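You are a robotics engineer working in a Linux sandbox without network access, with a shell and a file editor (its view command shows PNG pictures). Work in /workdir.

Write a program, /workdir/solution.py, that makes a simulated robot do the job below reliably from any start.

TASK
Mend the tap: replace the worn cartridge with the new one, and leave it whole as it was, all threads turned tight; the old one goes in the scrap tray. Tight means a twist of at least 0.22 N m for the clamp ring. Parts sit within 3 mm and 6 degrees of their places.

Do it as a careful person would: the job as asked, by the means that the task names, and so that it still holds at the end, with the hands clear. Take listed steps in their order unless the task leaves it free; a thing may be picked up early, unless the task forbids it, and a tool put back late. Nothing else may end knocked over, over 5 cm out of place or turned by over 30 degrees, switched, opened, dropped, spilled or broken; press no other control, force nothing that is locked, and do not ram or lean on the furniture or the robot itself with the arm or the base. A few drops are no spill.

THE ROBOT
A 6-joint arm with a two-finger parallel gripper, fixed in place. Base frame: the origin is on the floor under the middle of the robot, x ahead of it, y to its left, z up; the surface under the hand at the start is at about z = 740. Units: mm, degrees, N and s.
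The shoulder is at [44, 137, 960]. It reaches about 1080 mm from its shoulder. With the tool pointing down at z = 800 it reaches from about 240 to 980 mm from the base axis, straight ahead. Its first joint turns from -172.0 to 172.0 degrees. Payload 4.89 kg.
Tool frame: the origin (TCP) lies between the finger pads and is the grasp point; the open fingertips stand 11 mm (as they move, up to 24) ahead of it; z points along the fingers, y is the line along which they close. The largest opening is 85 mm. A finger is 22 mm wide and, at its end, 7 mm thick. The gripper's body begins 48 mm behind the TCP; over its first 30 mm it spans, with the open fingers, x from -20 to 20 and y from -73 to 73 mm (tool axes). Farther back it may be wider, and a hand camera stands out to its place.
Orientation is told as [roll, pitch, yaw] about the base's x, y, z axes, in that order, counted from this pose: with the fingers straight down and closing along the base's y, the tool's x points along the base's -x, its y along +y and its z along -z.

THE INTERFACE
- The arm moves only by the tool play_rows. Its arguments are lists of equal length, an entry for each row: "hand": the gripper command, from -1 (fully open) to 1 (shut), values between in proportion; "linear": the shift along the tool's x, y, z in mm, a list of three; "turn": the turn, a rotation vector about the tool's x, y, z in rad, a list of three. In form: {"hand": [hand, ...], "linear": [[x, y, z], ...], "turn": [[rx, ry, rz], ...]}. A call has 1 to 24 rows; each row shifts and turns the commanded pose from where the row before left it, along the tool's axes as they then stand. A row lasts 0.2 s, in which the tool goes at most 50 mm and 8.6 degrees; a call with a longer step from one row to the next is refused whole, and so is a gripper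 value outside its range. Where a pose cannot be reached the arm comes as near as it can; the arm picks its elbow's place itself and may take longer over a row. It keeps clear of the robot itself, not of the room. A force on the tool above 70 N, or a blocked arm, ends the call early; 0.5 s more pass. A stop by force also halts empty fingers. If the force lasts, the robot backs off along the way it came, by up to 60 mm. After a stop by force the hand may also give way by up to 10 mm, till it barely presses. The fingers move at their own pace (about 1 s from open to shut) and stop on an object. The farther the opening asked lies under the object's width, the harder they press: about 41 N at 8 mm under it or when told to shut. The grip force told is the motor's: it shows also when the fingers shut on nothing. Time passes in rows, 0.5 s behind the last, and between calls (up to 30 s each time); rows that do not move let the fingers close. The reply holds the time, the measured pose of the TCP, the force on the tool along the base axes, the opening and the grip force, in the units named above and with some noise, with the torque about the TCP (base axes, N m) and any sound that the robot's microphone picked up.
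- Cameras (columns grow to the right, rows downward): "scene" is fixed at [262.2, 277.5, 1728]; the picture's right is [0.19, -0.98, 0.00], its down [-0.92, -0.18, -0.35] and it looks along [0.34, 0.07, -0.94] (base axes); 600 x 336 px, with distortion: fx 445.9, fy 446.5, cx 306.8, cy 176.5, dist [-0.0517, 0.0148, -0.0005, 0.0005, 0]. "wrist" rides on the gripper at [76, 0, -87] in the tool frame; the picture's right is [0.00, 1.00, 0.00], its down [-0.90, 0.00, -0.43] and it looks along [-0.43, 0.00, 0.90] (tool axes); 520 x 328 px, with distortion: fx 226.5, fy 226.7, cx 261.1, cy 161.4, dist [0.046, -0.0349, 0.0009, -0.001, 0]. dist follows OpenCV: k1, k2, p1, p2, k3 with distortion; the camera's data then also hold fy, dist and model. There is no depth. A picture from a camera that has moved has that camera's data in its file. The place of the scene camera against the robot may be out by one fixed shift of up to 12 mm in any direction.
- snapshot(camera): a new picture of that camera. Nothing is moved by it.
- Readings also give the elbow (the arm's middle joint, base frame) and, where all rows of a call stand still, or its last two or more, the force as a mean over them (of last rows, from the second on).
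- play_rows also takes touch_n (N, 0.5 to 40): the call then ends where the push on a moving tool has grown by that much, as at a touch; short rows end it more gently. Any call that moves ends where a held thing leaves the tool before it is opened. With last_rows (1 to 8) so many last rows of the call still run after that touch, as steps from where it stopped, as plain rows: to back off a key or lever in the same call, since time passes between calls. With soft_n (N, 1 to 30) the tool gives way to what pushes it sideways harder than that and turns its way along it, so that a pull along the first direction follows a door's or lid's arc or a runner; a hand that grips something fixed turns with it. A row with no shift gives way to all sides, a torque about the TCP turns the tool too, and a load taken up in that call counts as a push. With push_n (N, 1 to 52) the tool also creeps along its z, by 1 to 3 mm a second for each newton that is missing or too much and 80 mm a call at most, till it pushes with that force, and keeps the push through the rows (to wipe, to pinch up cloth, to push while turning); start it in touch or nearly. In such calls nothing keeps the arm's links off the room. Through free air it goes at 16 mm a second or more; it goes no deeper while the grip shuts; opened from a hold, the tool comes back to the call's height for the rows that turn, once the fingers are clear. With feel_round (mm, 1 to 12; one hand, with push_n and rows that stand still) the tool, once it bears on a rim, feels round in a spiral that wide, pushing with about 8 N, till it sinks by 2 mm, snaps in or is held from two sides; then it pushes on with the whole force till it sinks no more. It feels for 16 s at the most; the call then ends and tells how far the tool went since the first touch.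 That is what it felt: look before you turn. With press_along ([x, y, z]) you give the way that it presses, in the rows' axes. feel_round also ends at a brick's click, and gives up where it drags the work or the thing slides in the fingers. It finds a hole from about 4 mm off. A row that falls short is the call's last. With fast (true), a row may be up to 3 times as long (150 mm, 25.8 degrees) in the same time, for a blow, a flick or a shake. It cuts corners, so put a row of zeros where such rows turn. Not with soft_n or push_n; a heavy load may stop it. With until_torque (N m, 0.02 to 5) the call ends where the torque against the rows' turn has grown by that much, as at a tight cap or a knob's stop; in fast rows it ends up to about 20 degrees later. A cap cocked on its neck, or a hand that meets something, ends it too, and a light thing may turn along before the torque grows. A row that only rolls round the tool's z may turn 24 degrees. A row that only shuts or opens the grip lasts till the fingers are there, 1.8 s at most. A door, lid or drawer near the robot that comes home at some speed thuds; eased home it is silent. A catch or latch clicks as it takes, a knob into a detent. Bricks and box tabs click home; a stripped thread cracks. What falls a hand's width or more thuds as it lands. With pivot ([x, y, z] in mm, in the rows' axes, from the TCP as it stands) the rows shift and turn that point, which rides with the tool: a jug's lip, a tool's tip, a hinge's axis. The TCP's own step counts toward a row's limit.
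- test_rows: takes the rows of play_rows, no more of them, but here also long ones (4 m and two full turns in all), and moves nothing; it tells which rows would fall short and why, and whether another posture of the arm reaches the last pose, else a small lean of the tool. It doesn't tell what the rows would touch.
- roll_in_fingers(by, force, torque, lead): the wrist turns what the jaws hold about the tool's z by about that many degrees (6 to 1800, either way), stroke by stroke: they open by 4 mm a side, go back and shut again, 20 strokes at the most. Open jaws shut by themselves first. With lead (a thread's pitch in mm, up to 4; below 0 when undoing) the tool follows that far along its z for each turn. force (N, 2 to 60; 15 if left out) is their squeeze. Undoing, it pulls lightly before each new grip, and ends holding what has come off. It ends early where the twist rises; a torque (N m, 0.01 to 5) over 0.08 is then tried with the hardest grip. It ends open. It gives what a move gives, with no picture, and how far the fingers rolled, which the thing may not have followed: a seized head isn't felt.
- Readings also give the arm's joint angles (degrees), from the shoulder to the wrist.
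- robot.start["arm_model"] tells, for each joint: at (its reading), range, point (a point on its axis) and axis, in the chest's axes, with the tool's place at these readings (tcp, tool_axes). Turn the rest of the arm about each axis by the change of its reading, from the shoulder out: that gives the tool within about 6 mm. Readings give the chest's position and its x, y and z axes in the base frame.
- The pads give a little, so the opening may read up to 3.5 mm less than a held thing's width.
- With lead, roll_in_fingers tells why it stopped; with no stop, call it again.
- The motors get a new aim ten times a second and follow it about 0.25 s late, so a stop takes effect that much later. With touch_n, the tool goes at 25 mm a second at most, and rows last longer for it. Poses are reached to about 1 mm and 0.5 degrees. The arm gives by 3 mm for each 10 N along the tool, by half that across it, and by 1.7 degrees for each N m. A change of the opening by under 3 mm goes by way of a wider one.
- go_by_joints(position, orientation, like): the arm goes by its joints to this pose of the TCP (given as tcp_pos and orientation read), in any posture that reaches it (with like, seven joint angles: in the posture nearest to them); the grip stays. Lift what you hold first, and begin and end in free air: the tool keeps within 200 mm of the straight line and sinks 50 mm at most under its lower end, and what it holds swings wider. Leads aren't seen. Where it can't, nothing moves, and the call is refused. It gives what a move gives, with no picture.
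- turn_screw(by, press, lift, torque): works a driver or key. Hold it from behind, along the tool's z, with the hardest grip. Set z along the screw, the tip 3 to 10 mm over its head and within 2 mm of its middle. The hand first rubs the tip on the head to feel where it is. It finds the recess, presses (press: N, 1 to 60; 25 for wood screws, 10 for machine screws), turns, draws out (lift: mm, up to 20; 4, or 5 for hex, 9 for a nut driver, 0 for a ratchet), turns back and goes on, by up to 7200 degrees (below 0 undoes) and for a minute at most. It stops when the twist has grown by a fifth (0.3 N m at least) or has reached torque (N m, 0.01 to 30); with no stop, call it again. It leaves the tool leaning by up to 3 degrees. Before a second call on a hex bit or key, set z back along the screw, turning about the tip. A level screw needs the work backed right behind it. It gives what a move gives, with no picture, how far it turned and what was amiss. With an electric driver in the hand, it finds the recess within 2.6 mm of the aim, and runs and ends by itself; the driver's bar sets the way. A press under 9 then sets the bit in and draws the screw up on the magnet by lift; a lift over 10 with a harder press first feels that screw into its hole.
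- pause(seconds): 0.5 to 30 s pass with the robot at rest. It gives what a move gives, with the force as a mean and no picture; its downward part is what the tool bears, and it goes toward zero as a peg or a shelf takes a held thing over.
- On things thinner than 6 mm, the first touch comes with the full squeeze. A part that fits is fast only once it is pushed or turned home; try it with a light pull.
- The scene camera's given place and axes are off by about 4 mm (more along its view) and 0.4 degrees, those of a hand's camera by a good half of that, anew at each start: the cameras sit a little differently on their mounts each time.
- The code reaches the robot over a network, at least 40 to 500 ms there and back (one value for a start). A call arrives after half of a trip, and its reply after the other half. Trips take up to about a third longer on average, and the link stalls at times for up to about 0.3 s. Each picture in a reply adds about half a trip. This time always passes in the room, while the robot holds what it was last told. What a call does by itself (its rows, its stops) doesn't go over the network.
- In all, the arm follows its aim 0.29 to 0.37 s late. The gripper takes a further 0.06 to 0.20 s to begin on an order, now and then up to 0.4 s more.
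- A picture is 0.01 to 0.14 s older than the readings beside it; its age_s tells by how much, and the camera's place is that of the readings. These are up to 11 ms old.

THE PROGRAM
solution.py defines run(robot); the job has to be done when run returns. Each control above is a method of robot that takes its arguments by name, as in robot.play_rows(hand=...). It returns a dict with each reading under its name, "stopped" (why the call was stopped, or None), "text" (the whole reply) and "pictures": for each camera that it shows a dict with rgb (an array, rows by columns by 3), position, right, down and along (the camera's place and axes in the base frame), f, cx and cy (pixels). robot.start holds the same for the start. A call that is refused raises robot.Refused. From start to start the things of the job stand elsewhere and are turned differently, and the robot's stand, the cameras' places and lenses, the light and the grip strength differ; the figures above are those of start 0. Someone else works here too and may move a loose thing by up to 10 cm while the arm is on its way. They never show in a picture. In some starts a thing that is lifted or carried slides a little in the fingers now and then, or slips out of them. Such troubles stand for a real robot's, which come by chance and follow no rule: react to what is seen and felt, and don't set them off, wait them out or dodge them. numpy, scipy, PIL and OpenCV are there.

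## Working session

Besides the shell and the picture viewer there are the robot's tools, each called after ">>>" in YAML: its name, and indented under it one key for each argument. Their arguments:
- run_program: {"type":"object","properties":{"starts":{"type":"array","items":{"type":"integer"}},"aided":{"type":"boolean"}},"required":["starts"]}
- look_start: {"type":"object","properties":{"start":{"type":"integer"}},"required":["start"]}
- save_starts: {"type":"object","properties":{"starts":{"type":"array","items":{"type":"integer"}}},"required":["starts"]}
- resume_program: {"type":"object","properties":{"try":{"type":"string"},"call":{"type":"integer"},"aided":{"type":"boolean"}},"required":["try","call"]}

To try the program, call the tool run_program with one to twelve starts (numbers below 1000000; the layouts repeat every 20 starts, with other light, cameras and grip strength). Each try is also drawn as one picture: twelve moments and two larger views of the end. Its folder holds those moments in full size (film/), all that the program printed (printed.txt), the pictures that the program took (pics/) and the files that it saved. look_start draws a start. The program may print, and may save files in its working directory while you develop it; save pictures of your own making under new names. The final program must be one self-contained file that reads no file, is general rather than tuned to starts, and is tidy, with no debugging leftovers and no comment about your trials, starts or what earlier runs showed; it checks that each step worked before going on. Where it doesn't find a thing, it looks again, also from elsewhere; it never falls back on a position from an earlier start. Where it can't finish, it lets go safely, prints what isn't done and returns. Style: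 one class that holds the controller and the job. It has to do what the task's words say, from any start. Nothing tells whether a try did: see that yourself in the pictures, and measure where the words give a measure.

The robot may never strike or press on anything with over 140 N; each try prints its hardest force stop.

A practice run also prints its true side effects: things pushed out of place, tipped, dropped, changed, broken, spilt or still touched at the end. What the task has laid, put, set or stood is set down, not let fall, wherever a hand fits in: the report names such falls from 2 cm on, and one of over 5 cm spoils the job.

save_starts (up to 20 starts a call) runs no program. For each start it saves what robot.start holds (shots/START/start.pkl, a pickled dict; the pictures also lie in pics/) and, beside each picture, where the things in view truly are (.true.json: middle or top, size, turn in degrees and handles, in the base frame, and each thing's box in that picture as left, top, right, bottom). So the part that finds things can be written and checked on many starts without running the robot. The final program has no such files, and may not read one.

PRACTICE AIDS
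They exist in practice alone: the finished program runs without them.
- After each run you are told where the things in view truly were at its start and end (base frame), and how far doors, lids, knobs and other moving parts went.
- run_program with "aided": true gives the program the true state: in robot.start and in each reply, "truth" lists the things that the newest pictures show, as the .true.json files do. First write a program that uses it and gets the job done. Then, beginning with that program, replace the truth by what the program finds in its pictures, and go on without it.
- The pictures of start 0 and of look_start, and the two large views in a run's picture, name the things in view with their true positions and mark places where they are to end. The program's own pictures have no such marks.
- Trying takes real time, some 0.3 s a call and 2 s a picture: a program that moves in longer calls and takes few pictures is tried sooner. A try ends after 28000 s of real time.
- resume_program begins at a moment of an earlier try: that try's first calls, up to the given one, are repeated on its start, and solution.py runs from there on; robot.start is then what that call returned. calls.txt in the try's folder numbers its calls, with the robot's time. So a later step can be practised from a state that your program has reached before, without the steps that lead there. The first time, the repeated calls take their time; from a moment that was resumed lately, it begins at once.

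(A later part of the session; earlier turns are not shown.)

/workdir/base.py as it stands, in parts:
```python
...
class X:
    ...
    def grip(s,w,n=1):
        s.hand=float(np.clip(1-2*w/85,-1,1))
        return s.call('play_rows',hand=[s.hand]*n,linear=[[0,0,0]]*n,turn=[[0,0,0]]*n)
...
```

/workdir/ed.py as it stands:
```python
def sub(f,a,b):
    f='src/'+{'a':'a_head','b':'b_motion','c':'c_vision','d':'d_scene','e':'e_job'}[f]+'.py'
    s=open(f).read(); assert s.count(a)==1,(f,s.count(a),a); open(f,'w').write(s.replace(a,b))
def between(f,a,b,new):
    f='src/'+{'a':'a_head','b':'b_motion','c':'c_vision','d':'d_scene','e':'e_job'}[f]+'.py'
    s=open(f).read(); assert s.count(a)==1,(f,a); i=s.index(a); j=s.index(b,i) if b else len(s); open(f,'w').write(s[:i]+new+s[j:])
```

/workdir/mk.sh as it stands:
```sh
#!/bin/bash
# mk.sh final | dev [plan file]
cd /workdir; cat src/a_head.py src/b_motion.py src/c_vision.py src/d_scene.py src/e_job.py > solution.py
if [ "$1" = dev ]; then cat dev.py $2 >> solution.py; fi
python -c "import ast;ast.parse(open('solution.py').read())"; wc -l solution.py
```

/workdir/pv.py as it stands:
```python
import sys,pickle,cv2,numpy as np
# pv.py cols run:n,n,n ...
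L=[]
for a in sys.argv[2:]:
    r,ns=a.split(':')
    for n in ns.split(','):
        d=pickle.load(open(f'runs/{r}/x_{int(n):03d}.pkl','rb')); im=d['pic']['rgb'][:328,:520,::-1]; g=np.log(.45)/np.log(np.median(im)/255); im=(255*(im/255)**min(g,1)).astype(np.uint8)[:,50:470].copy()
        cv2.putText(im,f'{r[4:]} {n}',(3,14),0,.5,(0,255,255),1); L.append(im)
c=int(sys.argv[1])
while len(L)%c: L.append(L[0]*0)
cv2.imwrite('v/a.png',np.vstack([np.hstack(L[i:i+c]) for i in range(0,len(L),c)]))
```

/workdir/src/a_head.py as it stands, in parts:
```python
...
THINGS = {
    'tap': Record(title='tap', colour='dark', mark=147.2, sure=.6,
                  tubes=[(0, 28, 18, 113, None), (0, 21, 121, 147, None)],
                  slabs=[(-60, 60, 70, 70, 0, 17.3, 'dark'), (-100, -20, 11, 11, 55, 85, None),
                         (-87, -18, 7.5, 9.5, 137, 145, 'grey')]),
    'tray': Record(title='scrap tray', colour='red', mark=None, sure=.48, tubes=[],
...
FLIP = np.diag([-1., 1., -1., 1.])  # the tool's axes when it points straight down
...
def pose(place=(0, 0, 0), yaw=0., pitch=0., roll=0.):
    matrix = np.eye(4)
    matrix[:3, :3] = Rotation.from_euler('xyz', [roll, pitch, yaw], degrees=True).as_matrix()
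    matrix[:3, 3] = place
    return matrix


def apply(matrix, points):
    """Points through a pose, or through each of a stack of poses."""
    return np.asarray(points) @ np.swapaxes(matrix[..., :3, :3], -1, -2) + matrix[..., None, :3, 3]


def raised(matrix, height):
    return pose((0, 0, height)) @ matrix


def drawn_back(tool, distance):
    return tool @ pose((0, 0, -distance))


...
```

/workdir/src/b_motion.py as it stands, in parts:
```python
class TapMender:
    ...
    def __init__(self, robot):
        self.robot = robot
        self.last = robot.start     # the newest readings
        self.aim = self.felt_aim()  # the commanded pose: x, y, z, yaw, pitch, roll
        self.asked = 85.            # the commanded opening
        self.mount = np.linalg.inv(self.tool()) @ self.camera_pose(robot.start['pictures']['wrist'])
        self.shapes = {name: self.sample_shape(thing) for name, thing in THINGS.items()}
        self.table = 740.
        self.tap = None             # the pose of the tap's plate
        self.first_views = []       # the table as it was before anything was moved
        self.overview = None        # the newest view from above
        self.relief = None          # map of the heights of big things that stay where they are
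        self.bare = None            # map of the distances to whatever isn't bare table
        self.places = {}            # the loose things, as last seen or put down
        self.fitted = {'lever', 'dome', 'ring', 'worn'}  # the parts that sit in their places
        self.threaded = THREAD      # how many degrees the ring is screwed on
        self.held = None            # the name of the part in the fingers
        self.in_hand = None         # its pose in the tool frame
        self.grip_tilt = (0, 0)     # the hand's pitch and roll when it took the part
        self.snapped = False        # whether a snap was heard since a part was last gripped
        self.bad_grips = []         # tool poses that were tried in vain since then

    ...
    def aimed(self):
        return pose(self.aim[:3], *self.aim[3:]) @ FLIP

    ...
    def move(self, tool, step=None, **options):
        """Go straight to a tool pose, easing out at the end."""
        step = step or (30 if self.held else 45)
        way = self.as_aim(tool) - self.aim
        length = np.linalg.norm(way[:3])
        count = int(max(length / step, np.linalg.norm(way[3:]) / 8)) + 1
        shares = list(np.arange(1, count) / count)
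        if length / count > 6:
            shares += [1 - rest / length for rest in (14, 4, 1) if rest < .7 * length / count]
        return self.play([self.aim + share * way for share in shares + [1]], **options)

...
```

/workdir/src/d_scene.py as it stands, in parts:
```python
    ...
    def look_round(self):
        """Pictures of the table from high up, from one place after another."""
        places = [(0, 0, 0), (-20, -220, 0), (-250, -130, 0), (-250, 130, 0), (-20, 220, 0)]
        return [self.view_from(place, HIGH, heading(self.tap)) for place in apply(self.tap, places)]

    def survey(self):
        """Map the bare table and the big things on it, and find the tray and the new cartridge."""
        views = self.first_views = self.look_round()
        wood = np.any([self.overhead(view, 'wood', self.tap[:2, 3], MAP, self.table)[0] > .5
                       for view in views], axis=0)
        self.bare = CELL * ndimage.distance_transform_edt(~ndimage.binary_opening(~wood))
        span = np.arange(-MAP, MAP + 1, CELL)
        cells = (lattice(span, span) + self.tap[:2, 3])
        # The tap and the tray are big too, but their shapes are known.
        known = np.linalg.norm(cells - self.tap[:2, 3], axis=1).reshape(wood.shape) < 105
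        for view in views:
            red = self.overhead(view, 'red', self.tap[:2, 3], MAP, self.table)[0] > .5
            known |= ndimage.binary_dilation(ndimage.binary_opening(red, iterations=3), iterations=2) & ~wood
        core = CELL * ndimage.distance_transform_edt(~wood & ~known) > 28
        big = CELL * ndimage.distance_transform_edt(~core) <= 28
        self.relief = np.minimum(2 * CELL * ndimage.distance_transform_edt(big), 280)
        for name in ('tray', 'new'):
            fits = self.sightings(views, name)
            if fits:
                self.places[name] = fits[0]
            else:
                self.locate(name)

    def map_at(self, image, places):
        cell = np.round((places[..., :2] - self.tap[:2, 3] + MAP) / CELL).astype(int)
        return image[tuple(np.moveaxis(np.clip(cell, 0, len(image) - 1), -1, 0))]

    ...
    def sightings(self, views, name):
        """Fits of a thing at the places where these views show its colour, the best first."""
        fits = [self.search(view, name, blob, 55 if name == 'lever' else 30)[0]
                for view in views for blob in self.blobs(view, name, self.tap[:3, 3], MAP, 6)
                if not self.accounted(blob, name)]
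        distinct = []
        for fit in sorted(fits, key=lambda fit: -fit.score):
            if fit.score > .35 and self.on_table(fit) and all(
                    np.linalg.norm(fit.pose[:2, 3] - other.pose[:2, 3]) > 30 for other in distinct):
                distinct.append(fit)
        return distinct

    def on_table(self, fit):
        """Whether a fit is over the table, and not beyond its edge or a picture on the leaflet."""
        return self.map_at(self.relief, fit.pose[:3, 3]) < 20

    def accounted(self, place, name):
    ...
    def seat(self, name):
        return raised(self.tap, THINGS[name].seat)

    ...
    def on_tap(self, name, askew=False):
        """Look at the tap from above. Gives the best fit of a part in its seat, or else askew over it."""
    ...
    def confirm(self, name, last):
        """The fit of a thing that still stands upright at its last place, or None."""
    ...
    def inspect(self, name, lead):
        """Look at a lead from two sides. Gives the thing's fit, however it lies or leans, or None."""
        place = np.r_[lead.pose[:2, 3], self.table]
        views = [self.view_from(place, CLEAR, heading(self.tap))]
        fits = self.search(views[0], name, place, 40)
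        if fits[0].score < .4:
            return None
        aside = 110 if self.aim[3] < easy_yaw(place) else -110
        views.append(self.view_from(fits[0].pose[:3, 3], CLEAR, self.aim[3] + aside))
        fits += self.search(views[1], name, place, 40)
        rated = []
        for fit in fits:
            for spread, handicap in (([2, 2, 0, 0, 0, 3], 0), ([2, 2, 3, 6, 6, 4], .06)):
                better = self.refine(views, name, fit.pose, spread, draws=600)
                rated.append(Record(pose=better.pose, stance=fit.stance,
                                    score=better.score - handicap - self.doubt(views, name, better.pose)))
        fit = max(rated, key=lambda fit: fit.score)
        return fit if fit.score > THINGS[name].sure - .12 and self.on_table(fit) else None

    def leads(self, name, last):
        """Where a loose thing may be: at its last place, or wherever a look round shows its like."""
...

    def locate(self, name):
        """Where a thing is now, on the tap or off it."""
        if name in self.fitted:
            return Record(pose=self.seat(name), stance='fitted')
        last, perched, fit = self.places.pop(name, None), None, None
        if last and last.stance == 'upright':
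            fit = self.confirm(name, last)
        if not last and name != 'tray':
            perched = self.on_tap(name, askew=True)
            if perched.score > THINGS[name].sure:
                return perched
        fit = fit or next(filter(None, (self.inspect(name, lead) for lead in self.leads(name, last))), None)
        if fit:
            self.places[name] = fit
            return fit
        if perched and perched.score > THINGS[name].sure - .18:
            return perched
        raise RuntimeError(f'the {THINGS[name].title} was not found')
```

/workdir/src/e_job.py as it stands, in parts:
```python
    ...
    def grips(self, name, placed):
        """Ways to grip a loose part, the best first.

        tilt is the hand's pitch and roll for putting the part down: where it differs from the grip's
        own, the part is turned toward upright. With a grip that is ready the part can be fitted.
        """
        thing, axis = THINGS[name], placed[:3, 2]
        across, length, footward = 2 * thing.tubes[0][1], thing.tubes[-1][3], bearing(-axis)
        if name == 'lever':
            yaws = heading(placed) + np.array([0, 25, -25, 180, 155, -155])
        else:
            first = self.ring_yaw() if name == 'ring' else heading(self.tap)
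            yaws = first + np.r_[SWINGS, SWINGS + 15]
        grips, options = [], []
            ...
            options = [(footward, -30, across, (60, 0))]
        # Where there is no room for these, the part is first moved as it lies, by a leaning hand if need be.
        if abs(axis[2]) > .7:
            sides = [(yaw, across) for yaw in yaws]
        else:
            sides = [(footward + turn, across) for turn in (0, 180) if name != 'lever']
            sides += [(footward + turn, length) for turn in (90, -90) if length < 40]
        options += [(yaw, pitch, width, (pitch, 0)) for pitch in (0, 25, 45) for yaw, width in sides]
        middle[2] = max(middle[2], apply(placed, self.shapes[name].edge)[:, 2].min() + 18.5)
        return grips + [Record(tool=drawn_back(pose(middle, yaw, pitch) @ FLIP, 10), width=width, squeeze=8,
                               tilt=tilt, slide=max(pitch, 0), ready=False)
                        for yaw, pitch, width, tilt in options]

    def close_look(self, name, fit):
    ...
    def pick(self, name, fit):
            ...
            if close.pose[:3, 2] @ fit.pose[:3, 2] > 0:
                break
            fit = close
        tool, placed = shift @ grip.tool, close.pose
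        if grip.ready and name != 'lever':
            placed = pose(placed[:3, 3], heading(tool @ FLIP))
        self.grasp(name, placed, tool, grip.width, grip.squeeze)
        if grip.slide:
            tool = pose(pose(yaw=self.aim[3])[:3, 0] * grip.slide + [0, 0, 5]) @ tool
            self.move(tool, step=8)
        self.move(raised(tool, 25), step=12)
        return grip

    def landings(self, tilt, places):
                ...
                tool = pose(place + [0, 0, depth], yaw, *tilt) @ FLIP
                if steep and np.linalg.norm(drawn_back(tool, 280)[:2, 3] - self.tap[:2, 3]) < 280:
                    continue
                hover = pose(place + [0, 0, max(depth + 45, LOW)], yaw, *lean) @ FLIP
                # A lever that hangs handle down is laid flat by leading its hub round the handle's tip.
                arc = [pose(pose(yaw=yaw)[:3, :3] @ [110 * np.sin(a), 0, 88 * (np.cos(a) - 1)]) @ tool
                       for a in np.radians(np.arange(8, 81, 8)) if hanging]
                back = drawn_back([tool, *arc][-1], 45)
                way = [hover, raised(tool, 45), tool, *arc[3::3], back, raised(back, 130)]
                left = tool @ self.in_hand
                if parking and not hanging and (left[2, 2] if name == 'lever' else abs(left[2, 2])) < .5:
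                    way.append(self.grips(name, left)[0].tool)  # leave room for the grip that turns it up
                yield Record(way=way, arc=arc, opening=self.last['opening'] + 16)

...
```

View /workdir/v/a.png

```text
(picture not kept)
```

```bash
cd /workdir && sed -n '/picture 75 /,/picture 76 /p;/picture 86 /,/picture 87 /p' runs/021_start60/log.txt | grep -vE 'File|raise|\^|search|refine' | cut -c1-200 | head -60; sed -n '/picture 41 /,/picture 46 /p' runs/021_start77/log.txt | grep -vE 'File|raise|\^|search|refine' | cut -c1-220 | head -70
```

```text
      #471 picture 75 wrist [('new ca', [18.2, -197.1, 32.2], -26.0, 0), ('dome c', [0.3, -0.1, 96.2], -90.0, 0), ('tap le', [-260.6, 192.0, 12.2], -170.0, 180)]
      #472 9 {'touch_n': 7} t 767.4 [-268.3  230.4   26.7] [0.1, -30.2, -79.4] F [0.2, 0.1, 1.2] Tz 0.02 w 56.7 0.0 
      #473 1  t 769.6 [-268.2  230.7   27.1] [0.1, -30.2, -79.4] F [-0.1, 0.2, -0.2] Tz 0.01 w 42.1 24.6 
      #474 5  t 771.3 [-267.7  231.    51.7] [0.1, -30.2, -79.4] F [0.0, -0.1, -1.6] Tz 0.04 w 42.1 24.9 
      test: short would fall short: row 8, 9 (row 8: joint 3 at its end (1 is at the shoulder); short by 31.0 mm and 0.0 degrees; no clear posture reaches the
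      test: short would fall short: row 3, 4, 5, 6, 7, 8, 9 (row 3: joint 3 at its end (1 is at the shoulder); short by 2.0 mm and 6.0 degrees; no clear postu
      test: short would fall short: row 7, 8, 9 (row 7: joint 3 at its end (1 is at the shoulder); short by 39.0 mm and 0.0 degrees; no clear posture reaches 
      test: short would fall short: row 3, 4, 5, 6, 7, 8, 9 (row 3: joint 3 at its end (1 is at the shoulder); short by 1.0 mm and 12.0 degrees; no clear post
      test: short would fall short: row 9 (row 9: joint 3 at its end (1 is at the shoulder); short by 76.0 mm and 0.0 degrees; no clear posture reaches the la
      test: short would fall short: row 5, 6, 7, 8, 9 (row 5: joint 3 at its end (1 is at the shoulder); short by 49.0 mm and 0.0 degrees; no clear posture re
      test: short would fall short: row 3, 4, 5, 6, 7, 8, 9 (row 3: joint 3 at its end (1 is at the shoulder); short by 1.0 mm and 6.0 degrees; no clear postu
      test: short would fall short: row 3, 4, 5, 6, 7, 8, 9 (row 3: joint 3 at its end (1 is at the shoulder); short by 2.0 mm and 33.0 degrees; no clear post
      test: short would fall short: row 2, 3, 4, 5, 6, 7, 8 (row 2: joint 3 at its end (1 is at the shoulder); short by 1.0 mm and 28.0 degrees; no clear post
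      test: short would fall short: row 5, 6, 7, 8, 9 (row 5: joint 3 at its end (1 is at the shoulder); short by 51.0 mm and 0.0 degrees; no clear posture re
      test: short would fall short: row 3, 4, 5, 6, 7, 8, 9 (row 3: joint 3 at its end (1 is at the shoulder); short by 1.0 mm and 30.0 degrees; no clear post
      test: short would fall short: row 2, 3, 4, 5, 6, 7, 8 (row 2: joint 3 at its end (1 is at the shoulder); short by 1.0 mm and 23.0 degrees; no clear post
      test: short would fall short: row 6, 7, 8, 9 (row 6: joint 3 at its end (1 is at the shoulder); short by 43.0 mm and 0.0 degrees; no clear posture reach
      test: short would fall short: row 3, 4, 5, 6, 7, 8, 9 (row 3: joint 3 at its end (1 is at the shoulder); short by 1.0 mm and 19.0 degrees; no clear post
    choose after 15 room 40 [-144.   144.    91.9] [128.7  60.    0. ]  
      #491 4  t 775.7 [-268.7  232.    80.4] [0.1, -30.2, -79.4] F [-0.1, -0.2, -1.2] Tz 0.01 w 42.1 24.1 
      #493 24  t 781.7 [-157.6  153.6  130.5] [-0.3, -30.3, 105.2] F [0.2, 0.0, -0.5] Tz -0.02 w 33.8 0.0 ['heard: thud', 'stopped in row 24: the held thing left the tool']
>>>> trouble ('lever',) the lever slipped out of the fingers
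8, in stand_up
    self.set_down(self.pick(name, fit).tilt)
    self.travel(hover)
    self.move(self.within_reach(way[-1]))
    return self.play([self.aim + share * way for share in shares + [1]], **options)
RuntimeError: the lever slipped out of the fingers

      #494 1  t 782.7 [-157.7  153.7  130.5] [-0.3, -30.3, 105.2] F [-0.4, 0.4, -0.3] Tz -0.02 w 33.8 0.0 
      #495 1  t 784.0 [-157.7  153.7  130.5] [-0.3, -30.3, 105.2] F [0.1, -0.2, 0.4] Tz -0.01 w 49.6 0.1 
      #496 6  t 786.0 [-151.2  132.   168.9] [-0.3, -30.3, 105.2] F [-0.2, 0.4, -0.9] Tz 0.01 w 49.6 0.0 
      #498 4  t 787.7 [-152.6  131.6  189.8] [-0.3, -30.3, 105.2] F [-0.3, 1.2, -0.3] Tz -0.01 w 49.6 0.1 
  locate lever
      #501 16  t 792.0 [ -0.7  -1.1 189.7] [0.2, -0.1, 0.1] F [-0.7, 0.5, 0.4] Tz -0.01 w 49.6 0.0 
      #502 picture 76 wrist [('new ca', [18.2, -197.1, 32.2], -26.0, 0), ('dome c', [0.3, -0.1, 96.2], -90.0, 0), ('tap le', [-157.5, 221.0, 12.2], -9.0, 180), ('worn c', [0.3, -0.1, 100.2], -90.0, 0)
      #546 picture 86 wrist [('new ca', [18.2, -197.1, 32.2], -26.0, 0), ('dome c', [0.3, -0.1, 96.2], -90.0, 0), ('tap le', [-157.5, 221.0, 12.2], -9.0, 180)]
      #547 9 {'touch_n': 7} t 878.5 [-164.3  181.6   26.9] [-0.2, -29.8, 81.2] F [1.0, 0.9, 0.9] Tz 0.01 w 56.3 0.0 
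      #548 1  t 880.5 [-164.5  181.6   27.2] [-0.1, -29.8, 81.2] F [-0.7, 0.2, 0.6] Tz 0.0 w 41.9 24.9 
      #549 5  t 882.3 [-164.6  181.4   51.8] [0.3, -30.0, 81.4] F [-0.8, 0.4, -0.6] Tz -0.05 w 41.9 24.7 
      test: short would fall short: row 4, 5, 6, 7, 8 (row 4: joint 3 at its end (1 is at the shoulder); short by 12.0 mm and 0.0 degrees; no clear posture re
      test: short would fall short: row 2, 3, 4, 5, 6, 7, 8 (row 2: joint 3 at its end (1 is at the shoulder); short by 1.0 mm and 23.0 degrees; no clear post
      test: short would fall short: row 6, 7, 8 (row 6: joint 3 at its end (1 is at the shoulder); short by 20.0 mm and 0.0 degrees; no clear posture reaches 
      test: short would fall short: row 2, 3, 4, 5, 6, 7, 8 (row 2: joint 3 at its end (1 is at the shoulder); short by 2.0 mm and 11.0 degrees; no clear post
      test: short would fall short: row 4, 5, 6, 7, 8 (row 4: joint 3 at its end (1 is at the shoulder); short by 59.0 mm and 0.0 degrees; no clear posture re
      test: short would fall short: row 4, 5, 6, 7, 8 (row 4: joint 3 at its end (1 is at the shoulder); short by 45.0 mm and 0.0 degrees; no clear posture re
      test: short would fall short: row 2, 3, 4, 5, 6, 7, 8 (row 2: joint 3 at its end (1 is at the shoulder); short by 1.0 mm and 30.0 degrees; no clear post
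      test: short would fall short: row 5, 6, 7, 8 (row 5: joint 3 at its end (1 is at the shoulder); short by 33.0 mm and 0.0 degrees; no clear posture reach
      test: short would fall short: row 2, 3, 4, 5, 6, 7, 8 (row 2: joint 3 at its end (1 is at the shoulder); short by 2.0 mm and 18.0 degrees; no clear post
      test: short would fall short: row 2, 3, 4, 5, 6, 7, 8 (row 2: joint 3 at its end (1 is at the shoulder); short by 3.0 mm and 9.0 degrees; no clear postu
      test: short would fall short: row 7, 8 (row 7: joint 3 at its end (1 is at the shoulder); short by 13.0 mm and 0.0 degrees; no clear posture reaches the
      test: short would fall short: row 4, 5, 6, 7, 8 (row 4: joint 3 at its end (1 is at the shoulder); short by 58.0 mm and 0.0 degrees; no clear posture re
      test: short would fall short: row 4, 5, 6, 7, 8 (row 4: joint 3 at its end (1 is at the shoulder); short by 14.0 mm and 0.0 degrees; no clear posture re
      test: short would fall short: row 4, 5, 6, 7, 8 (row 4: joint 3 at its end (1 is at the shoulder); short by 38.0 mm and 0.0 degrees; no clear posture re
      test: short would fall short: row 2, 3, 4, 5, 6, 7, 8 (row 2: joint 3 at its end (1 is at the shoulder); short by 1.0 mm and 28.0 degrees; no clear post
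      test: short would fall short: row 7, 8 (row 7: joint 3 at its end (1 is at the shoulder); short by 47.0 mm and 0.0 degrees; no clear posture reaches the
      test: short would fall short: row 2, 3, 4, 5, 6, 7, 8 (row 2: joint 3 at its end (1 is at the shoulder); short by 2.0 mm and 8.0 degrees; no clear postu
      test: short would fall short: row 4, 5, 6, 7, 8 (row 4: joint 3 at its end (1 is at the shoulder); short by 48.0 mm and 0.0 degrees; no clear posture re
      test: short would fall short: row 4, 5, 6, 7, 8 (row 4: joint 3 at its end (1 is at the shoulder); short by 41.0 mm and 0.0 degrees; no clear posture re
      test: short would fall short: row 2, 3, 4, 5, 6, 7, 8 (row 2: joint 3 at its end (1 is at the shoulder); short by 2.0 mm and 28.0 degrees; no clear post
      #238 picture 41 wrist [('new ca', [-12.2, -164.9, 33.0], -94.0, 0), ('dome c', [0.1, 0.1, 97.0], -90.0, 0), ('tap le', [-95.9, 1.3, 13.0], 3.0, 180), ('worn c', [0.1, 0.1, 101.0], -90.0, 0)]
     doubt
     doubt
     doubt
     doubt
   -> over 0.67 [-94.2 -32.   25.5] yaw -86.7 tilt 180
  located lever over 0.67 [-94.2 -32.   25.5] yaw -86.7 tilt 180
    choose after 19 room 4 [-94.2 -32.   73.5] [68.4  0.   0. ] (0, 0) 42
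      #241 6  t 371.4 [-94.5 -31.9 190. ] [0.1, -0.1, 68.4] F [0.1, 0.4, 0.4] Tz -0.01 w 56.4 0.0 
      #242 6  t 373.6 [-94.5 -31.3  74.1] [0.1, -0.1, 68.4] F [0.1, 1.3, -0.5] Tz -0.02 w 56.4 0.0 
      #243 picture 42 wrist [('new ca', [-12.2, -164.9, 33.0], -94.0, 0), ('dome c', [0.1, 0.1, 97.0], -90.0, 0), ('tap le', [-95.9, 1.3, 13.0], 3.0, 180)]
      #244 10 {'touch_n': 7} t 377.1 [-94.  -31.3  39.3] [-0.1, -0.2, 68.4] F [0.1, 0.8, 2.7] Tz 0.02 w 56.6 0.1 ['stopped in row 10: TOUCH']
>>>> trouble ('lever',) the fingers met something on their way to the lever
Traceback (most recent call last):
RuntimeError: the fingers met something on their way to the lever

      #245 1  t 378.3 [-93.6 -31.1  39.6] [0.1, -0.1, 68.4] F [0.0, -1.5, 0.6] Tz -0.03 w 56.4 0.0 
      #246 1  t 379.8 [-93.7 -31.2  39.5] [0.1, -0.1, 68.4] F [0.1, -0.7, 0.1] Tz 0.0 w 72.5 0.1 
      #247 6  t 382.0 [-94.3 -31.   84.5] [0.1, -0.1, 68.4] F [-0.5, 0.5, -0.8] Tz -0.01 w 72.7 0.1 
      #249 6  t 384.4 [-93.6 -31.9 190.1] [0.1, -0.1, 68.4] F [0.0, 0.1, 1.7] Tz 0.0 w 72.7 0.1 
  locate lever
   inspect lever over 0.67 [-94.2 -32.   25.5] yaw -86.7 tilt 180
      #252 9  t 387.7 [-94.8 -31.7 189.8] [-0.1, 0.0, 0.1] F [0.4, 0.3, -1.2] Tz 0.03 w 72.5 0.1 
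      #253 picture 43 wrist [('new ca', [-12.2, -164.9, 33.0], -94.0, 0), ('dome c', [0.1, 0.1, 97.0], -90.0, 0), ('tap le', [-95.9, 1.3, 13.0], 3.0, 180), ('worn c', [0.1, 0.1, 101.0], -90.0, 0)]
      #256 14  t 395.2 [-94.7 -31.8 189.7] [0.0, 0.0, 110.0] F [-1.4, 0.7, -0.2] Tz 0.01 w 72.6 0.2 
      #257 picture 44 wrist [('new ca', [-12.2, -164.9, 33.0], -94.0, 0), ('dome c', [0.1, 0.1, 97.0], -90.0, 0), ('tap le', [-95.9, 1.3, 13.0], 3.0, 180), ('worn c', [0.1, 0.1, 101.0], -90.0, 0)]
     doubt
     doubt
     doubt
     doubt
   -> over 0.66 [-94.2 -32.1  25.5] yaw -87.6 tilt 180
  located lever over 0.66 [-94.2 -32.1  25.5] yaw -87.6 tilt 180
    choose after 17 room 3 [-109.1  -68.    57.4] [-112.5   45.     0. ] (45, 0) 42
      #260 24  t 406.3 [-106.7  -62.2  191. ] [-0.2, 37.3, -74.1] F [0.6, -0.3, 0.2] Tz 0.0 w 56.9 0.1 
      #261 5  t 408.3 [-109.3  -68.3  190.8] [0.1, 44.7, -112.4] F [0.1, 0.1, 0.4] Tz 0.0 w 56.9 0.1 
      #262 6  t 410.5 [-109.5  -68.6   57.6] [0.2, 45.0, -112.2] F [-1.2, 0.0, 0.4] Tz -0.02 w 56.1 0.1 
      #263 picture 45 wrist [('new ca', [-12.2, -164.9, 33.0], -94.0, 0), ('dome c', [0.1, 0.1, 97.0], -90.0, 0), ('tap le', [-95.9, 1.3, 13.0], 3.0, 180)]
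      #264 10 {'touch_n': 7} t 413.9 [-99.5 -44.5  32.3] [0.2, 45.0, -112.2] F [-1.6, 0.3, 0.2] Tz 0.0 w 56.1 0.0 ['stopped in row 10: TOUCH']
>>>> trouble ('lever',) the fingers met something on their way to the lever
Traceback (most recent call last):
RuntimeError: the fingers met something on their way to the lever

      #265 1  t 415.1 [-99.5 -44.6  32.5] [0.2, 45.0, -112.3] F [-0.9, 0.8, 0.5] Tz 0.0 w 56.1 0.0 
      #266 1  t 416.6 [-99.6 -44.6  33.4] [0.1, 45.0, -112.3] F [-2.2, 0.9, 0.3] Tz 0.03 w 72.3 0.1 
      #267 6  t 418.8 [-111.7  -73.9   64.1] [0.2, 45.0, -112.3] F [-0.5, 0.6, 0.1] Tz 0.02 w 72.3 0.1 
      #269 6  t 421.2 [-112.1  -74.2  190. ] [0.2, 45.0, -112.3] F [-0.7, -0.8, -0.5] Tz -0.01 w 72.3 0.0 
  locate lever
   inspect lever over 0.66 [-94.2 -32.1  25.5] yaw -87.6 tilt 180
      #272 16  t 425.9 [-94.4 -32.5 189.1] [-0.1, 0.2, -0.1] F [-0.2, 0.5, 0.1] Tz 0.01 w 72.3 0.1 
      #273 picture 46 wrist [('new ca', [-12.2, -164.9, 33.0], -94.0, 0), ('dome c', [0.1, 0.1, 97.0], -90.0, 0), ('tap le', [-95.9, 1.3, 13.0], 3.0, 180), ('worn c', [0.1, 0.1, 101.0], -90.0, 0)]
```

```bash
cd /workdir && python pv.py 3 021_start77:40,42,45,48,51,54
```

```text
(no output)
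```

View /workdir/v/a.png

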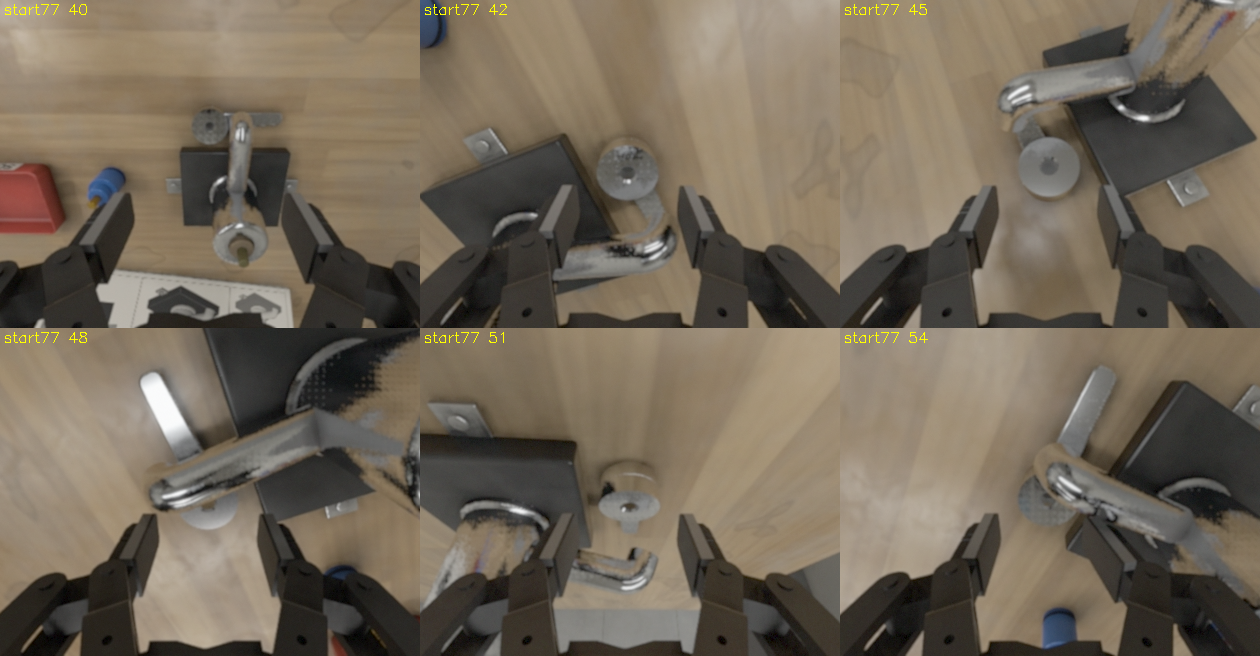

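```bash
cd /workdir && cat > z4.py <<'E'
from ed import *
sub('b',"        count = int(max(length / step, np.linalg.norm(way[3:]) / 8)) + 1\n",
"        count = int(max(length / step, np.hypot(abs(way[3]) + abs(way[5]), way[4]) / 8)) + 1\n")
sub('d','''        places = [(0, 0, 0), (-20, -220, 0), (-250, -130, 0), (-250, 130, 0), (-20, 220, 0)]
''','''        self.asked = 85.
        places = [(0, 0, 0), (-20, -220, 0), (-250, -130, 0), (-250, 130, 0), (-20, 220, 0)]
''')
sub('d','''            fits = self.sightings(views, name)
            if fits:
                self.places[name] = fits[0]
            else:
                self.locate(name)
''','''            fits = self.sightings(views, name)
            if fits:
                self.places[name] = fits[0]
            if not fits or fits[0].stance != 'upright':
                self.locate(name)
''')
sub('d',"        for fit in sorted(fits, key=lambda fit: -fit.score):\n            if fit.score > .35",
"        for fit in sorted(fits, key=lambda fit: -fit.score - .08 * (fit.stance == 'upright')):\n            if fit.score > .35")
sub('d','''        """Whether a fit is over the table, and not beyond its edge or a picture on the leaflet."""
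        return self.map_at(self.relief, fit.pose[:3, 3]) < 20
''','''        """Whether a fit is over the table in the arm's range, and not a picture on the leaflet."""
        return self.map_at(self.relief, fit.pose[:3, 3]) < 20 and np.linalg.norm(fit.pose[:2, 3]) < 1050
''')
sub('d','''        """Look at a lead from two sides. Gives the thing's fit, however it lies or leans, or None."""
''','''        """Look at a lead from two sides. Gives the best fit there, however the thing lies or leans."""
''')
sub('d','''        if fits[0].score < .4:
            return None
''','''        if fits[0].score < .4:
            return fits[0]
''')
sub('d','''        fit = max(rated, key=lambda fit: fit.score)
        return fit if fit.score > THINGS[name].sure - .12 and self.on_table(fit) else None
''','''        return max(rated, key=lambda fit: fit.score)
''')
between('d','    def locate(self, name):',None,'''    def locate(self, name):
        """Where a thing is now, on the tap or off it. Short of a sure fit, the likeliest is taken."""
        if name in self.fitted:
            return Record(pose=self.seat(name), stance='fitted')
        last, sure, fits = self.places.pop(name, None), THINGS[name].sure, []
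        if last and last.stance == 'upright':
            fit = self.confirm(name, last)
            if fit:
                self.places[name] = fit
                return fit
        if not last and name != 'tray':
            fits.append(self.on_tap(name, askew=True))
            if fits[0].score > sure:
                return fits[0]
        for lead in self.leads(name, last):
            fit = self.inspect(name, lead)
            if self.on_table(fit):
                fits.append(fit)
                if fit.score > sure - .05:
                    break
        fits = [fit for fit in fits if fit.score > sure - (.18 if fit.stance == 'fitted' else .12)]
        if not fits:
            raise RuntimeError(f'the {THINGS[name].title} was not found')
        fit = max(fits, key=lambda fit: fit.score)
        if fit.stance != 'fitted':
            self.places[name] = fit
        return fit
''')
sub('e','''        middle[2] = max(middle[2], apply(placed, self.shapes[name].edge)[:, 2].min() + 18.5)
        return grips + [Record(tool=drawn_back(pose(middle, yaw, pitch) @ FLIP, 10), width=width, squeeze=8,
                               tilt=tilt, slide=max(pitch, 0), ready=False)
                        for yaw, pitch, width, tilt in options]
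''','''        lowest = apply(placed, self.shapes[name].edge)[:, 2].min()
        middle[2] = max(middle[2], lowest + 18.5)
        grips += [Record(tool=drawn_back(pose(middle, yaw, pitch) @ FLIP, 10), width=width, squeeze=8,
                         tilt=tilt, slide=max(pitch, 0), ready=False) for yaw, pitch, width, tilt in options]
        if name == 'lever' and abs(axis[2]) > .7:
            end = apply(placed, [[-70, 0, 20]])[0]
            end[2] = max(end[2] + 12, lowest + 26)
            grips += [Record(tool=pose(end, yaw) @ FLIP, width=16, squeeze=8, tilt=(0, 0), slide=0, ready=False)
                      for yaw in yaws[[0, 3]]]
        return grips
''')
sub('e','''                way = [hover, raised(tool, 45), tool, *arc[3::3], back, raised(back, 130)]
''','''                way = [hover, raised(tool, 45), tool, *arc[3::3], back, raised(back, 130)]
                way.append(pose(way[-1][:3, 3], yaw) @ FLIP)
''')
E
python z4.py && ./mk.sh dev
```

```text
1368 solution.py
```

```bash
cd /workdir && cat > z5.py <<'E'
from ed import *
sub('e','''            grips += [Record(tool=pose(end, yaw) @ FLIP, width=16, squeeze=8, tilt=(0, 0), slide=0, ready=False)
                      for yaw in yaws[[0, 3]]]
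''','''            grips += [Record(tool=pose(end, yaw) @ FLIP, width=16, squeeze=8, tilt=(0, 0), slide=slide,
                             ready=False) for yaw, slide in ((yaws[0], -100), (yaws[3], 100))]
''')
sub('e','''            tool = pose(pose(yaw=self.aim[3])[:3, 0] * grip.slide + [0, 0, 5]) @ tool
            self.move(tool, step=8)
        self.move(raised(tool, 25), step=12)
''','''            self.move(pose(pose(yaw=self.aim[3])[:3, 0] * grip.slide + [0, 0, 5]) @ tool, step=5, touch_n=10)
        self.move(raised(self.aimed(), 25), step=12)
''')
sub('e','''        own, the part is turned toward upright. With a grip that is ready the part can be fitted.
''','''        own, the part is turned toward upright. slide draws the part out from under the spout before
        it is lifted. With a grip that is ready the part can be fitted.
''')
E
python z5.py && ./mk.sh dev
```

```text
1368 solution.py
```

>>> run_program:
  starts: [60,61,62,63,64,65,66,67,76,77,78,79]
  aided: true

```text
start 60: the program ran to its end; ended at 478 s after 313 calls; force stops 0; side effects: none; picture: runs/022_start60/film.png
truly, at the start (base frame, mm): new cartridge middle [598.0, 253.0, 773.0], turned -26.0 degrees; dome cover middle [580.0, 450.0, 837.0], turned -90.0 degrees; tap lever middle [546.0, 450.0, 874.0], turned -90.0 degrees; mixer scrap top [595.0, 140.0, 744.0], turned -90.0 degrees; scrap tray middle [595.0, 140.0, 755.0], turned -90.0 degrees
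truly, at the end (base frame, mm): dome cover middle [580.0, 450.0, 837.0], turned -90.0 degrees; tap lever middle [546.0, 451.0, 874.0], turned -91.0 degrees; worn cartridge middle [596.0, 142.0, 777.0], turned -89.0 degrees; mixer scrap top [595.0, 140.0, 744.0], turned -90.0 degrees; tap leaflet middle [890.0, 432.0, 873.0], turned -85.0 degrees
The tap is mended.

start 61: the program ran to its end; ended at 518 s after 349 calls; force stops 0; side effects: none; picture: runs/022_start61/film.png
truly, at the start (base frame, mm): new cartridge middle [648.0, 247.0, 773.0], turned -122.0 degrees; dome cover middle [580.0, 350.0, 837.0], turned -90.0 degrees; tap lever middle [546.0, 350.0, 874.0], turned -90.0 degrees; mixer scrap top [645.0, 100.0, 744.0], turned -96.0 degrees; tap leaflet middle [873.0, 397.0, 873.0], turned -95.0 degrees
truly, at the end (base frame, mm): dome cover middle [580.0, 350.0, 837.0], turned -90.0 degrees; tap lever middle [546.0, 350.0, 874.0], turned -89.0 degrees; worn cartridge middle [646.0, 100.0, 777.0], turned -90.0 degrees; mixer scrap top [645.0, 100.0, 744.0], turned -96.0 degrees; tap leaflet middle [873.0, 397.0, 873.0], turned -95.0 degrees; scrap tray middle [645.0, 100.0, 755.0], turned -96.0 degrees
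Trying to fit the lever: the lever is not where it was seen.
The tap is mended.

start 62: the program ran to its end; ended at 437 s after 315 calls; force stops 0; side effects: none; picture: runs/022_start62/film.png
truly, at the start (base frame, mm): new cartridge middle [562.0, 253.0, 773.0], turned 141.0 degrees; dome cover middle [580.0, 400.0, 837.0], turned -90.0 degrees; tap lever middle [546.0, 400.0, 874.0], turned -90.0 degrees; mixer scrap top [595.0, 90.0, 744.0], turned -90.0 degrees; scrap tray middle [595.0, 90.0, 755.0], turned -90.0 degrees
truly, at the end (base frame, mm): dome cover middle [580.0, 400.0, 837.0], turned -60.0 degrees; tap lever middle [547.0, 401.0, 874.0], turned -92.0 degrees; worn cartridge middle [597.0, 91.0, 777.0], turned -90.0 degrees; mixer scrap top [595.0, 90.0, 744.0], turned -90.0 degrees; tap leaflet middle [816.0, 493.0, 873.0], turned -76.0 degrees
The tap is mended.

start 63: the program ran to its end; ended at 473 s after 313 calls; force stops 0; side effects: none; picture: runs/022_start63/film.png
truly, at the start (base frame, mm): new cartridge middle [564.0, 349.0, 773.0], turned 18.0 degrees; dome cover middle [630.0, 500.0, 837.0], turned -90.0 degrees; tap lever middle [596.0, 500.0, 874.0], turned -90.0 degrees; mixer scrap top [725.0, 261.0, 744.0], turned -16.0 degrees
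truly, at the end (base frame, mm): dome cover middle [630.0, 500.0, 837.0], turned -90.0 degrees; tap lever middle [597.0, 500.0, 874.0], turned -89.0 degrees; worn cartridge middle [727.0, 261.0, 777.0], turned -90.0 degrees; mixer scrap top [725.0, 261.0, 744.0], turned -15.0 degrees; tap leaflet middle [941.0, 440.0, 873.0], turned -94.0 degrees; scrap tray middle [725.0, 261.0, 755.0], turned -15.0 degrees
The tap is mended.

start 64: the program ran to its end; ended at 705 s after 494 calls; force stops 0; side effects: none; picture: runs/022_start64/film.png
truly, at the start (base frame, mm): new cartridge middle [587.0, 329.0, 773.0], turned -85.0 degrees; dome cover middle [580.0, 500.0, 837.0], turned -90.0 degrees; tap lever middle [546.0, 500.0, 874.0], turned -90.0 degrees; mixer scrap top [595.0, 190.0, 744.0], turned -90.0 degrees
truly, at the end (base frame, mm): dome cover middle [580.0, 500.0, 837.0], turned -85.0 degrees; tap lever middle [547.0, 500.0, 874.0], turned -91.0 degrees; worn cartridge middle [596.0, 189.0, 777.0], turned -90.0 degrees; mixer scrap top [595.0, 190.0, 744.0], turned -90.0 degrees; tap leaflet middle [803.0, 535.0, 873.0], turned -70.0 degrees
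Trying to fit the clamp ring: the clamp ring is not where it was seen.
Trying to fit the clamp ring: the clamp ring slipped out of the fingers.
Trying to fit the dome cover: the dome cover slipped out of the fingers.
Trying to fit the dome cover: the dome cover slipped out of the fingers.
The tap is mended.

start 65: the program ran to its end; ended at 606 s after 382 calls; force stops 0; side effects: none; picture: runs/022_start65/film.png
truly, at the start (base frame, mm): new cartridge middle [115.0, 575.0, 773.0], turned 94.0 degrees; dome cover middle [198.0, 693.0, 837.0], turned -45.0 degrees; tap lever middle [174.0, 669.0, 874.0], turned -45.0 degrees; mixer scrap top [371.0, 716.0, 744.0], turned 150.0 degrees; scrap tray middle [371.0, 716.0, 755.0], turned 150.0 degrees
truly, at the end (base frame, mm): dome cover middle [198.0, 693.0, 837.0], turned -59.0 degrees; tap lever middle [174.0, 670.0, 874.0], turned -47.0 degrees; worn cartridge middle [372.0, 718.0, 777.0], turned -46.0 degrees; mixer scrap top [371.0, 716.0, 744.0], turned 150.0 degrees; scrap tray middle [371.0, 716.0, 755.0], turned 150.0 degrees; tap leaflet middle [483.0, 860.0, 873.0], turned -45.0 degrees
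Trying to take off the dome cover: the dome cover slipped out of the fingers.
Trying to fit the new cartridge: the new cartridge slipped out of the fingers.
The tap is mended.

start 66: the program ran to its end; ended at 488 s after 313 calls; force stops 0; side effects: none; picture: runs/022_start66/film.png
truly, at the start (base frame, mm): new cartridge middle [739.0, 463.0, 773.0], turned -178.0 degrees; dome cover middle [580.0, 450.0, 837.0], turned -90.0 degrees; tap lever middle [546.0, 450.0, 874.0], turned -90.0 degrees; mixer scrap top [730.0, 256.0, 744.0], turned 52.0 degrees
truly, at the end (base frame, mm): dome cover middle [580.0, 450.0, 837.0], turned -30.0 degrees; tap lever middle [547.0, 450.0, 874.0], turned -89.0 degrees; worn cartridge middle [728.0, 257.0, 777.0], turned -90.0 degrees; mixer scrap top [730.0, 256.0, 744.0], turned 52.0 degrees; scrap tray middle [730.0, 256.0, 755.0], turned 52.0 degrees; tap leaflet middle [929.0, 450.0, 873.0], turned -90.0 degrees
The tap is mended.

start 67: the program ran to its end; ended at 527 s after 315 calls; force stops 0; side effects: none; picture: runs/022_start67/film.png
truly, at the start (base frame, mm): new cartridge middle [745.0, 253.0, 773.0], turned -177.0 degrees; dome cover middle [680.0, 400.0, 837.0], turned -90.0 degrees; tap lever middle [646.0, 400.0, 874.0], turned -90.0 degrees; mixer scrap top [695.0, 90.0, 744.0], turned -90.0 degrees
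truly, at the end (base frame, mm): dome cover middle [680.0, 400.0, 837.0], turned -90.0 degrees; tap lever middle [646.0, 400.0, 874.0], turned -89.0 degrees; worn cartridge middle [698.0, 90.0, 777.0], turned -89.0 degrees; mixer scrap top [695.0, 90.0, 744.0], turned -90.0 degrees; tap leaflet middle [952.0, 429.0, 873.0], turned -85.0 degrees
The tap is mended.

start 76: the program ran to its end; ended at 466 s after 311 calls; force stops 0; side effects: none; picture: runs/022_start76/film.png
truly, at the start (base frame, mm): new cartridge middle [592.0, 263.0, 773.0], turned -6.0 degrees; dome cover middle [580.0, 450.0, 837.0], turned -90.0 degrees; tap lever middle [546.0, 450.0, 874.0], turned -90.0 degrees; mixer scrap top [595.0, 140.0, 744.0], turned -90.0 degrees; scrap tray middle [595.0, 140.0, 755.0], turned -90.0 degrees; tap leaflet middle [884.0, 364.0, 873.0], turned -100.0 degrees
truly, at the end (base frame, mm): dome cover middle [580.0, 450.0, 837.0], turned -90.0 degrees; tap lever middle [547.0, 451.0, 874.0], turned -91.0 degrees; worn cartridge middle [595.0, 140.0, 777.0], turned -90.0 degrees; mixer scrap top [595.0, 140.0, 744.0], turned -90.0 degrees; tap leaflet middle [884.0, 364.0, 873.0], turned -100.0 degrees
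The tap is mended.

start 77: the program ran to its end; ended at 602 s after 358 calls; force stops 0; side effects: none; picture: runs/022_start77/film.png
truly, at the start (base frame, mm): new cartridge middle [568.0, 335.0, 773.0], turned -94.0 degrees; dome cover middle [580.0, 500.0, 837.0], turned -90.0 degrees; tap lever middle [546.0, 500.0, 874.0], turned -90.0 degrees; mixer scrap top [595.0, 190.0, 744.0], turned -90.0 degrees
truly, at the end (base frame, mm): dome cover middle [580.0, 500.0, 837.0], turned -90.0 degrees; tap lever middle [546.0, 500.0, 874.0], turned -90.0 degrees; worn cartridge middle [596.0, 190.0, 777.0], turned -90.0 degrees; mixer scrap top [595.0, 190.0, 744.0], turned -90.0 degrees; tap leaflet middle [857.0, 392.0, 873.0], turned -99.0 degrees
Trying to fit the clamp ring: the clamp ring slipped out of the fingers.
The tap is mended.

start 78: the program ran to its end; ended at 490 s after 313 calls; force stops 0; side effects: none; picture: runs/022_start78/film.png
truly, at the start (base frame, mm): new cartridge middle [525.0, 182.0, 773.0], turned 108.0 degrees; dome cover middle [580.0, 400.0, 837.0], turned -90.0 degrees; tap lever middle [546.0, 400.0, 874.0], turned -90.0 degrees; mixer scrap top [646.0, 170.0, 744.0], turned 53.0 degrees
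truly, at the end (base frame, mm): dome cover middle [580.0, 400.0, 837.0], turned -89.0 degrees; tap lever middle [547.0, 400.0, 874.0], turned -91.0 degrees; worn cartridge middle [647.0, 171.0, 777.0], turned -89.0 degrees; mixer scrap top [646.0, 170.0, 744.0], turned 53.0 degrees; tap leaflet middle [900.0, 359.0, 873.0], turned -94.0 degrees; scrap tray middle [646.0, 170.0, 755.0], turned 53.0 degrees
The tap is mended.

start 79: the program ran to its end; ended at 482 s after 318 calls; force stops 0; side effects: none; picture: runs/022_start79/film.png
truly, at the start (base frame, mm): new cartridge middle [620.0, 224.0, 773.0], turned -154.0 degrees; dome cover middle [680.0, 450.0, 837.0], turned -90.0 degrees; tap lever middle [646.0, 450.0, 874.0], turned -90.0 degrees; mixer scrap top [782.0, 290.0, 744.0], turned 30.0 degrees
truly, at the end (base frame, mm): dome cover middle [680.0, 450.0, 837.0], turned -60.0 degrees; tap lever middle [647.0, 449.0, 874.0], turned -89.0 degrees; worn cartridge middle [783.0, 291.0, 777.0], turned -90.0 degrees; mixer scrap top [782.0, 290.0, 744.0], turned 30.0 degrees; scrap tray middle [782.0, 290.0, 755.0], turned 30.0 degrees; tap leaflet middle [999.0, 501.0, 873.0], turned -90.0 degrees
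The tap is mended.
```

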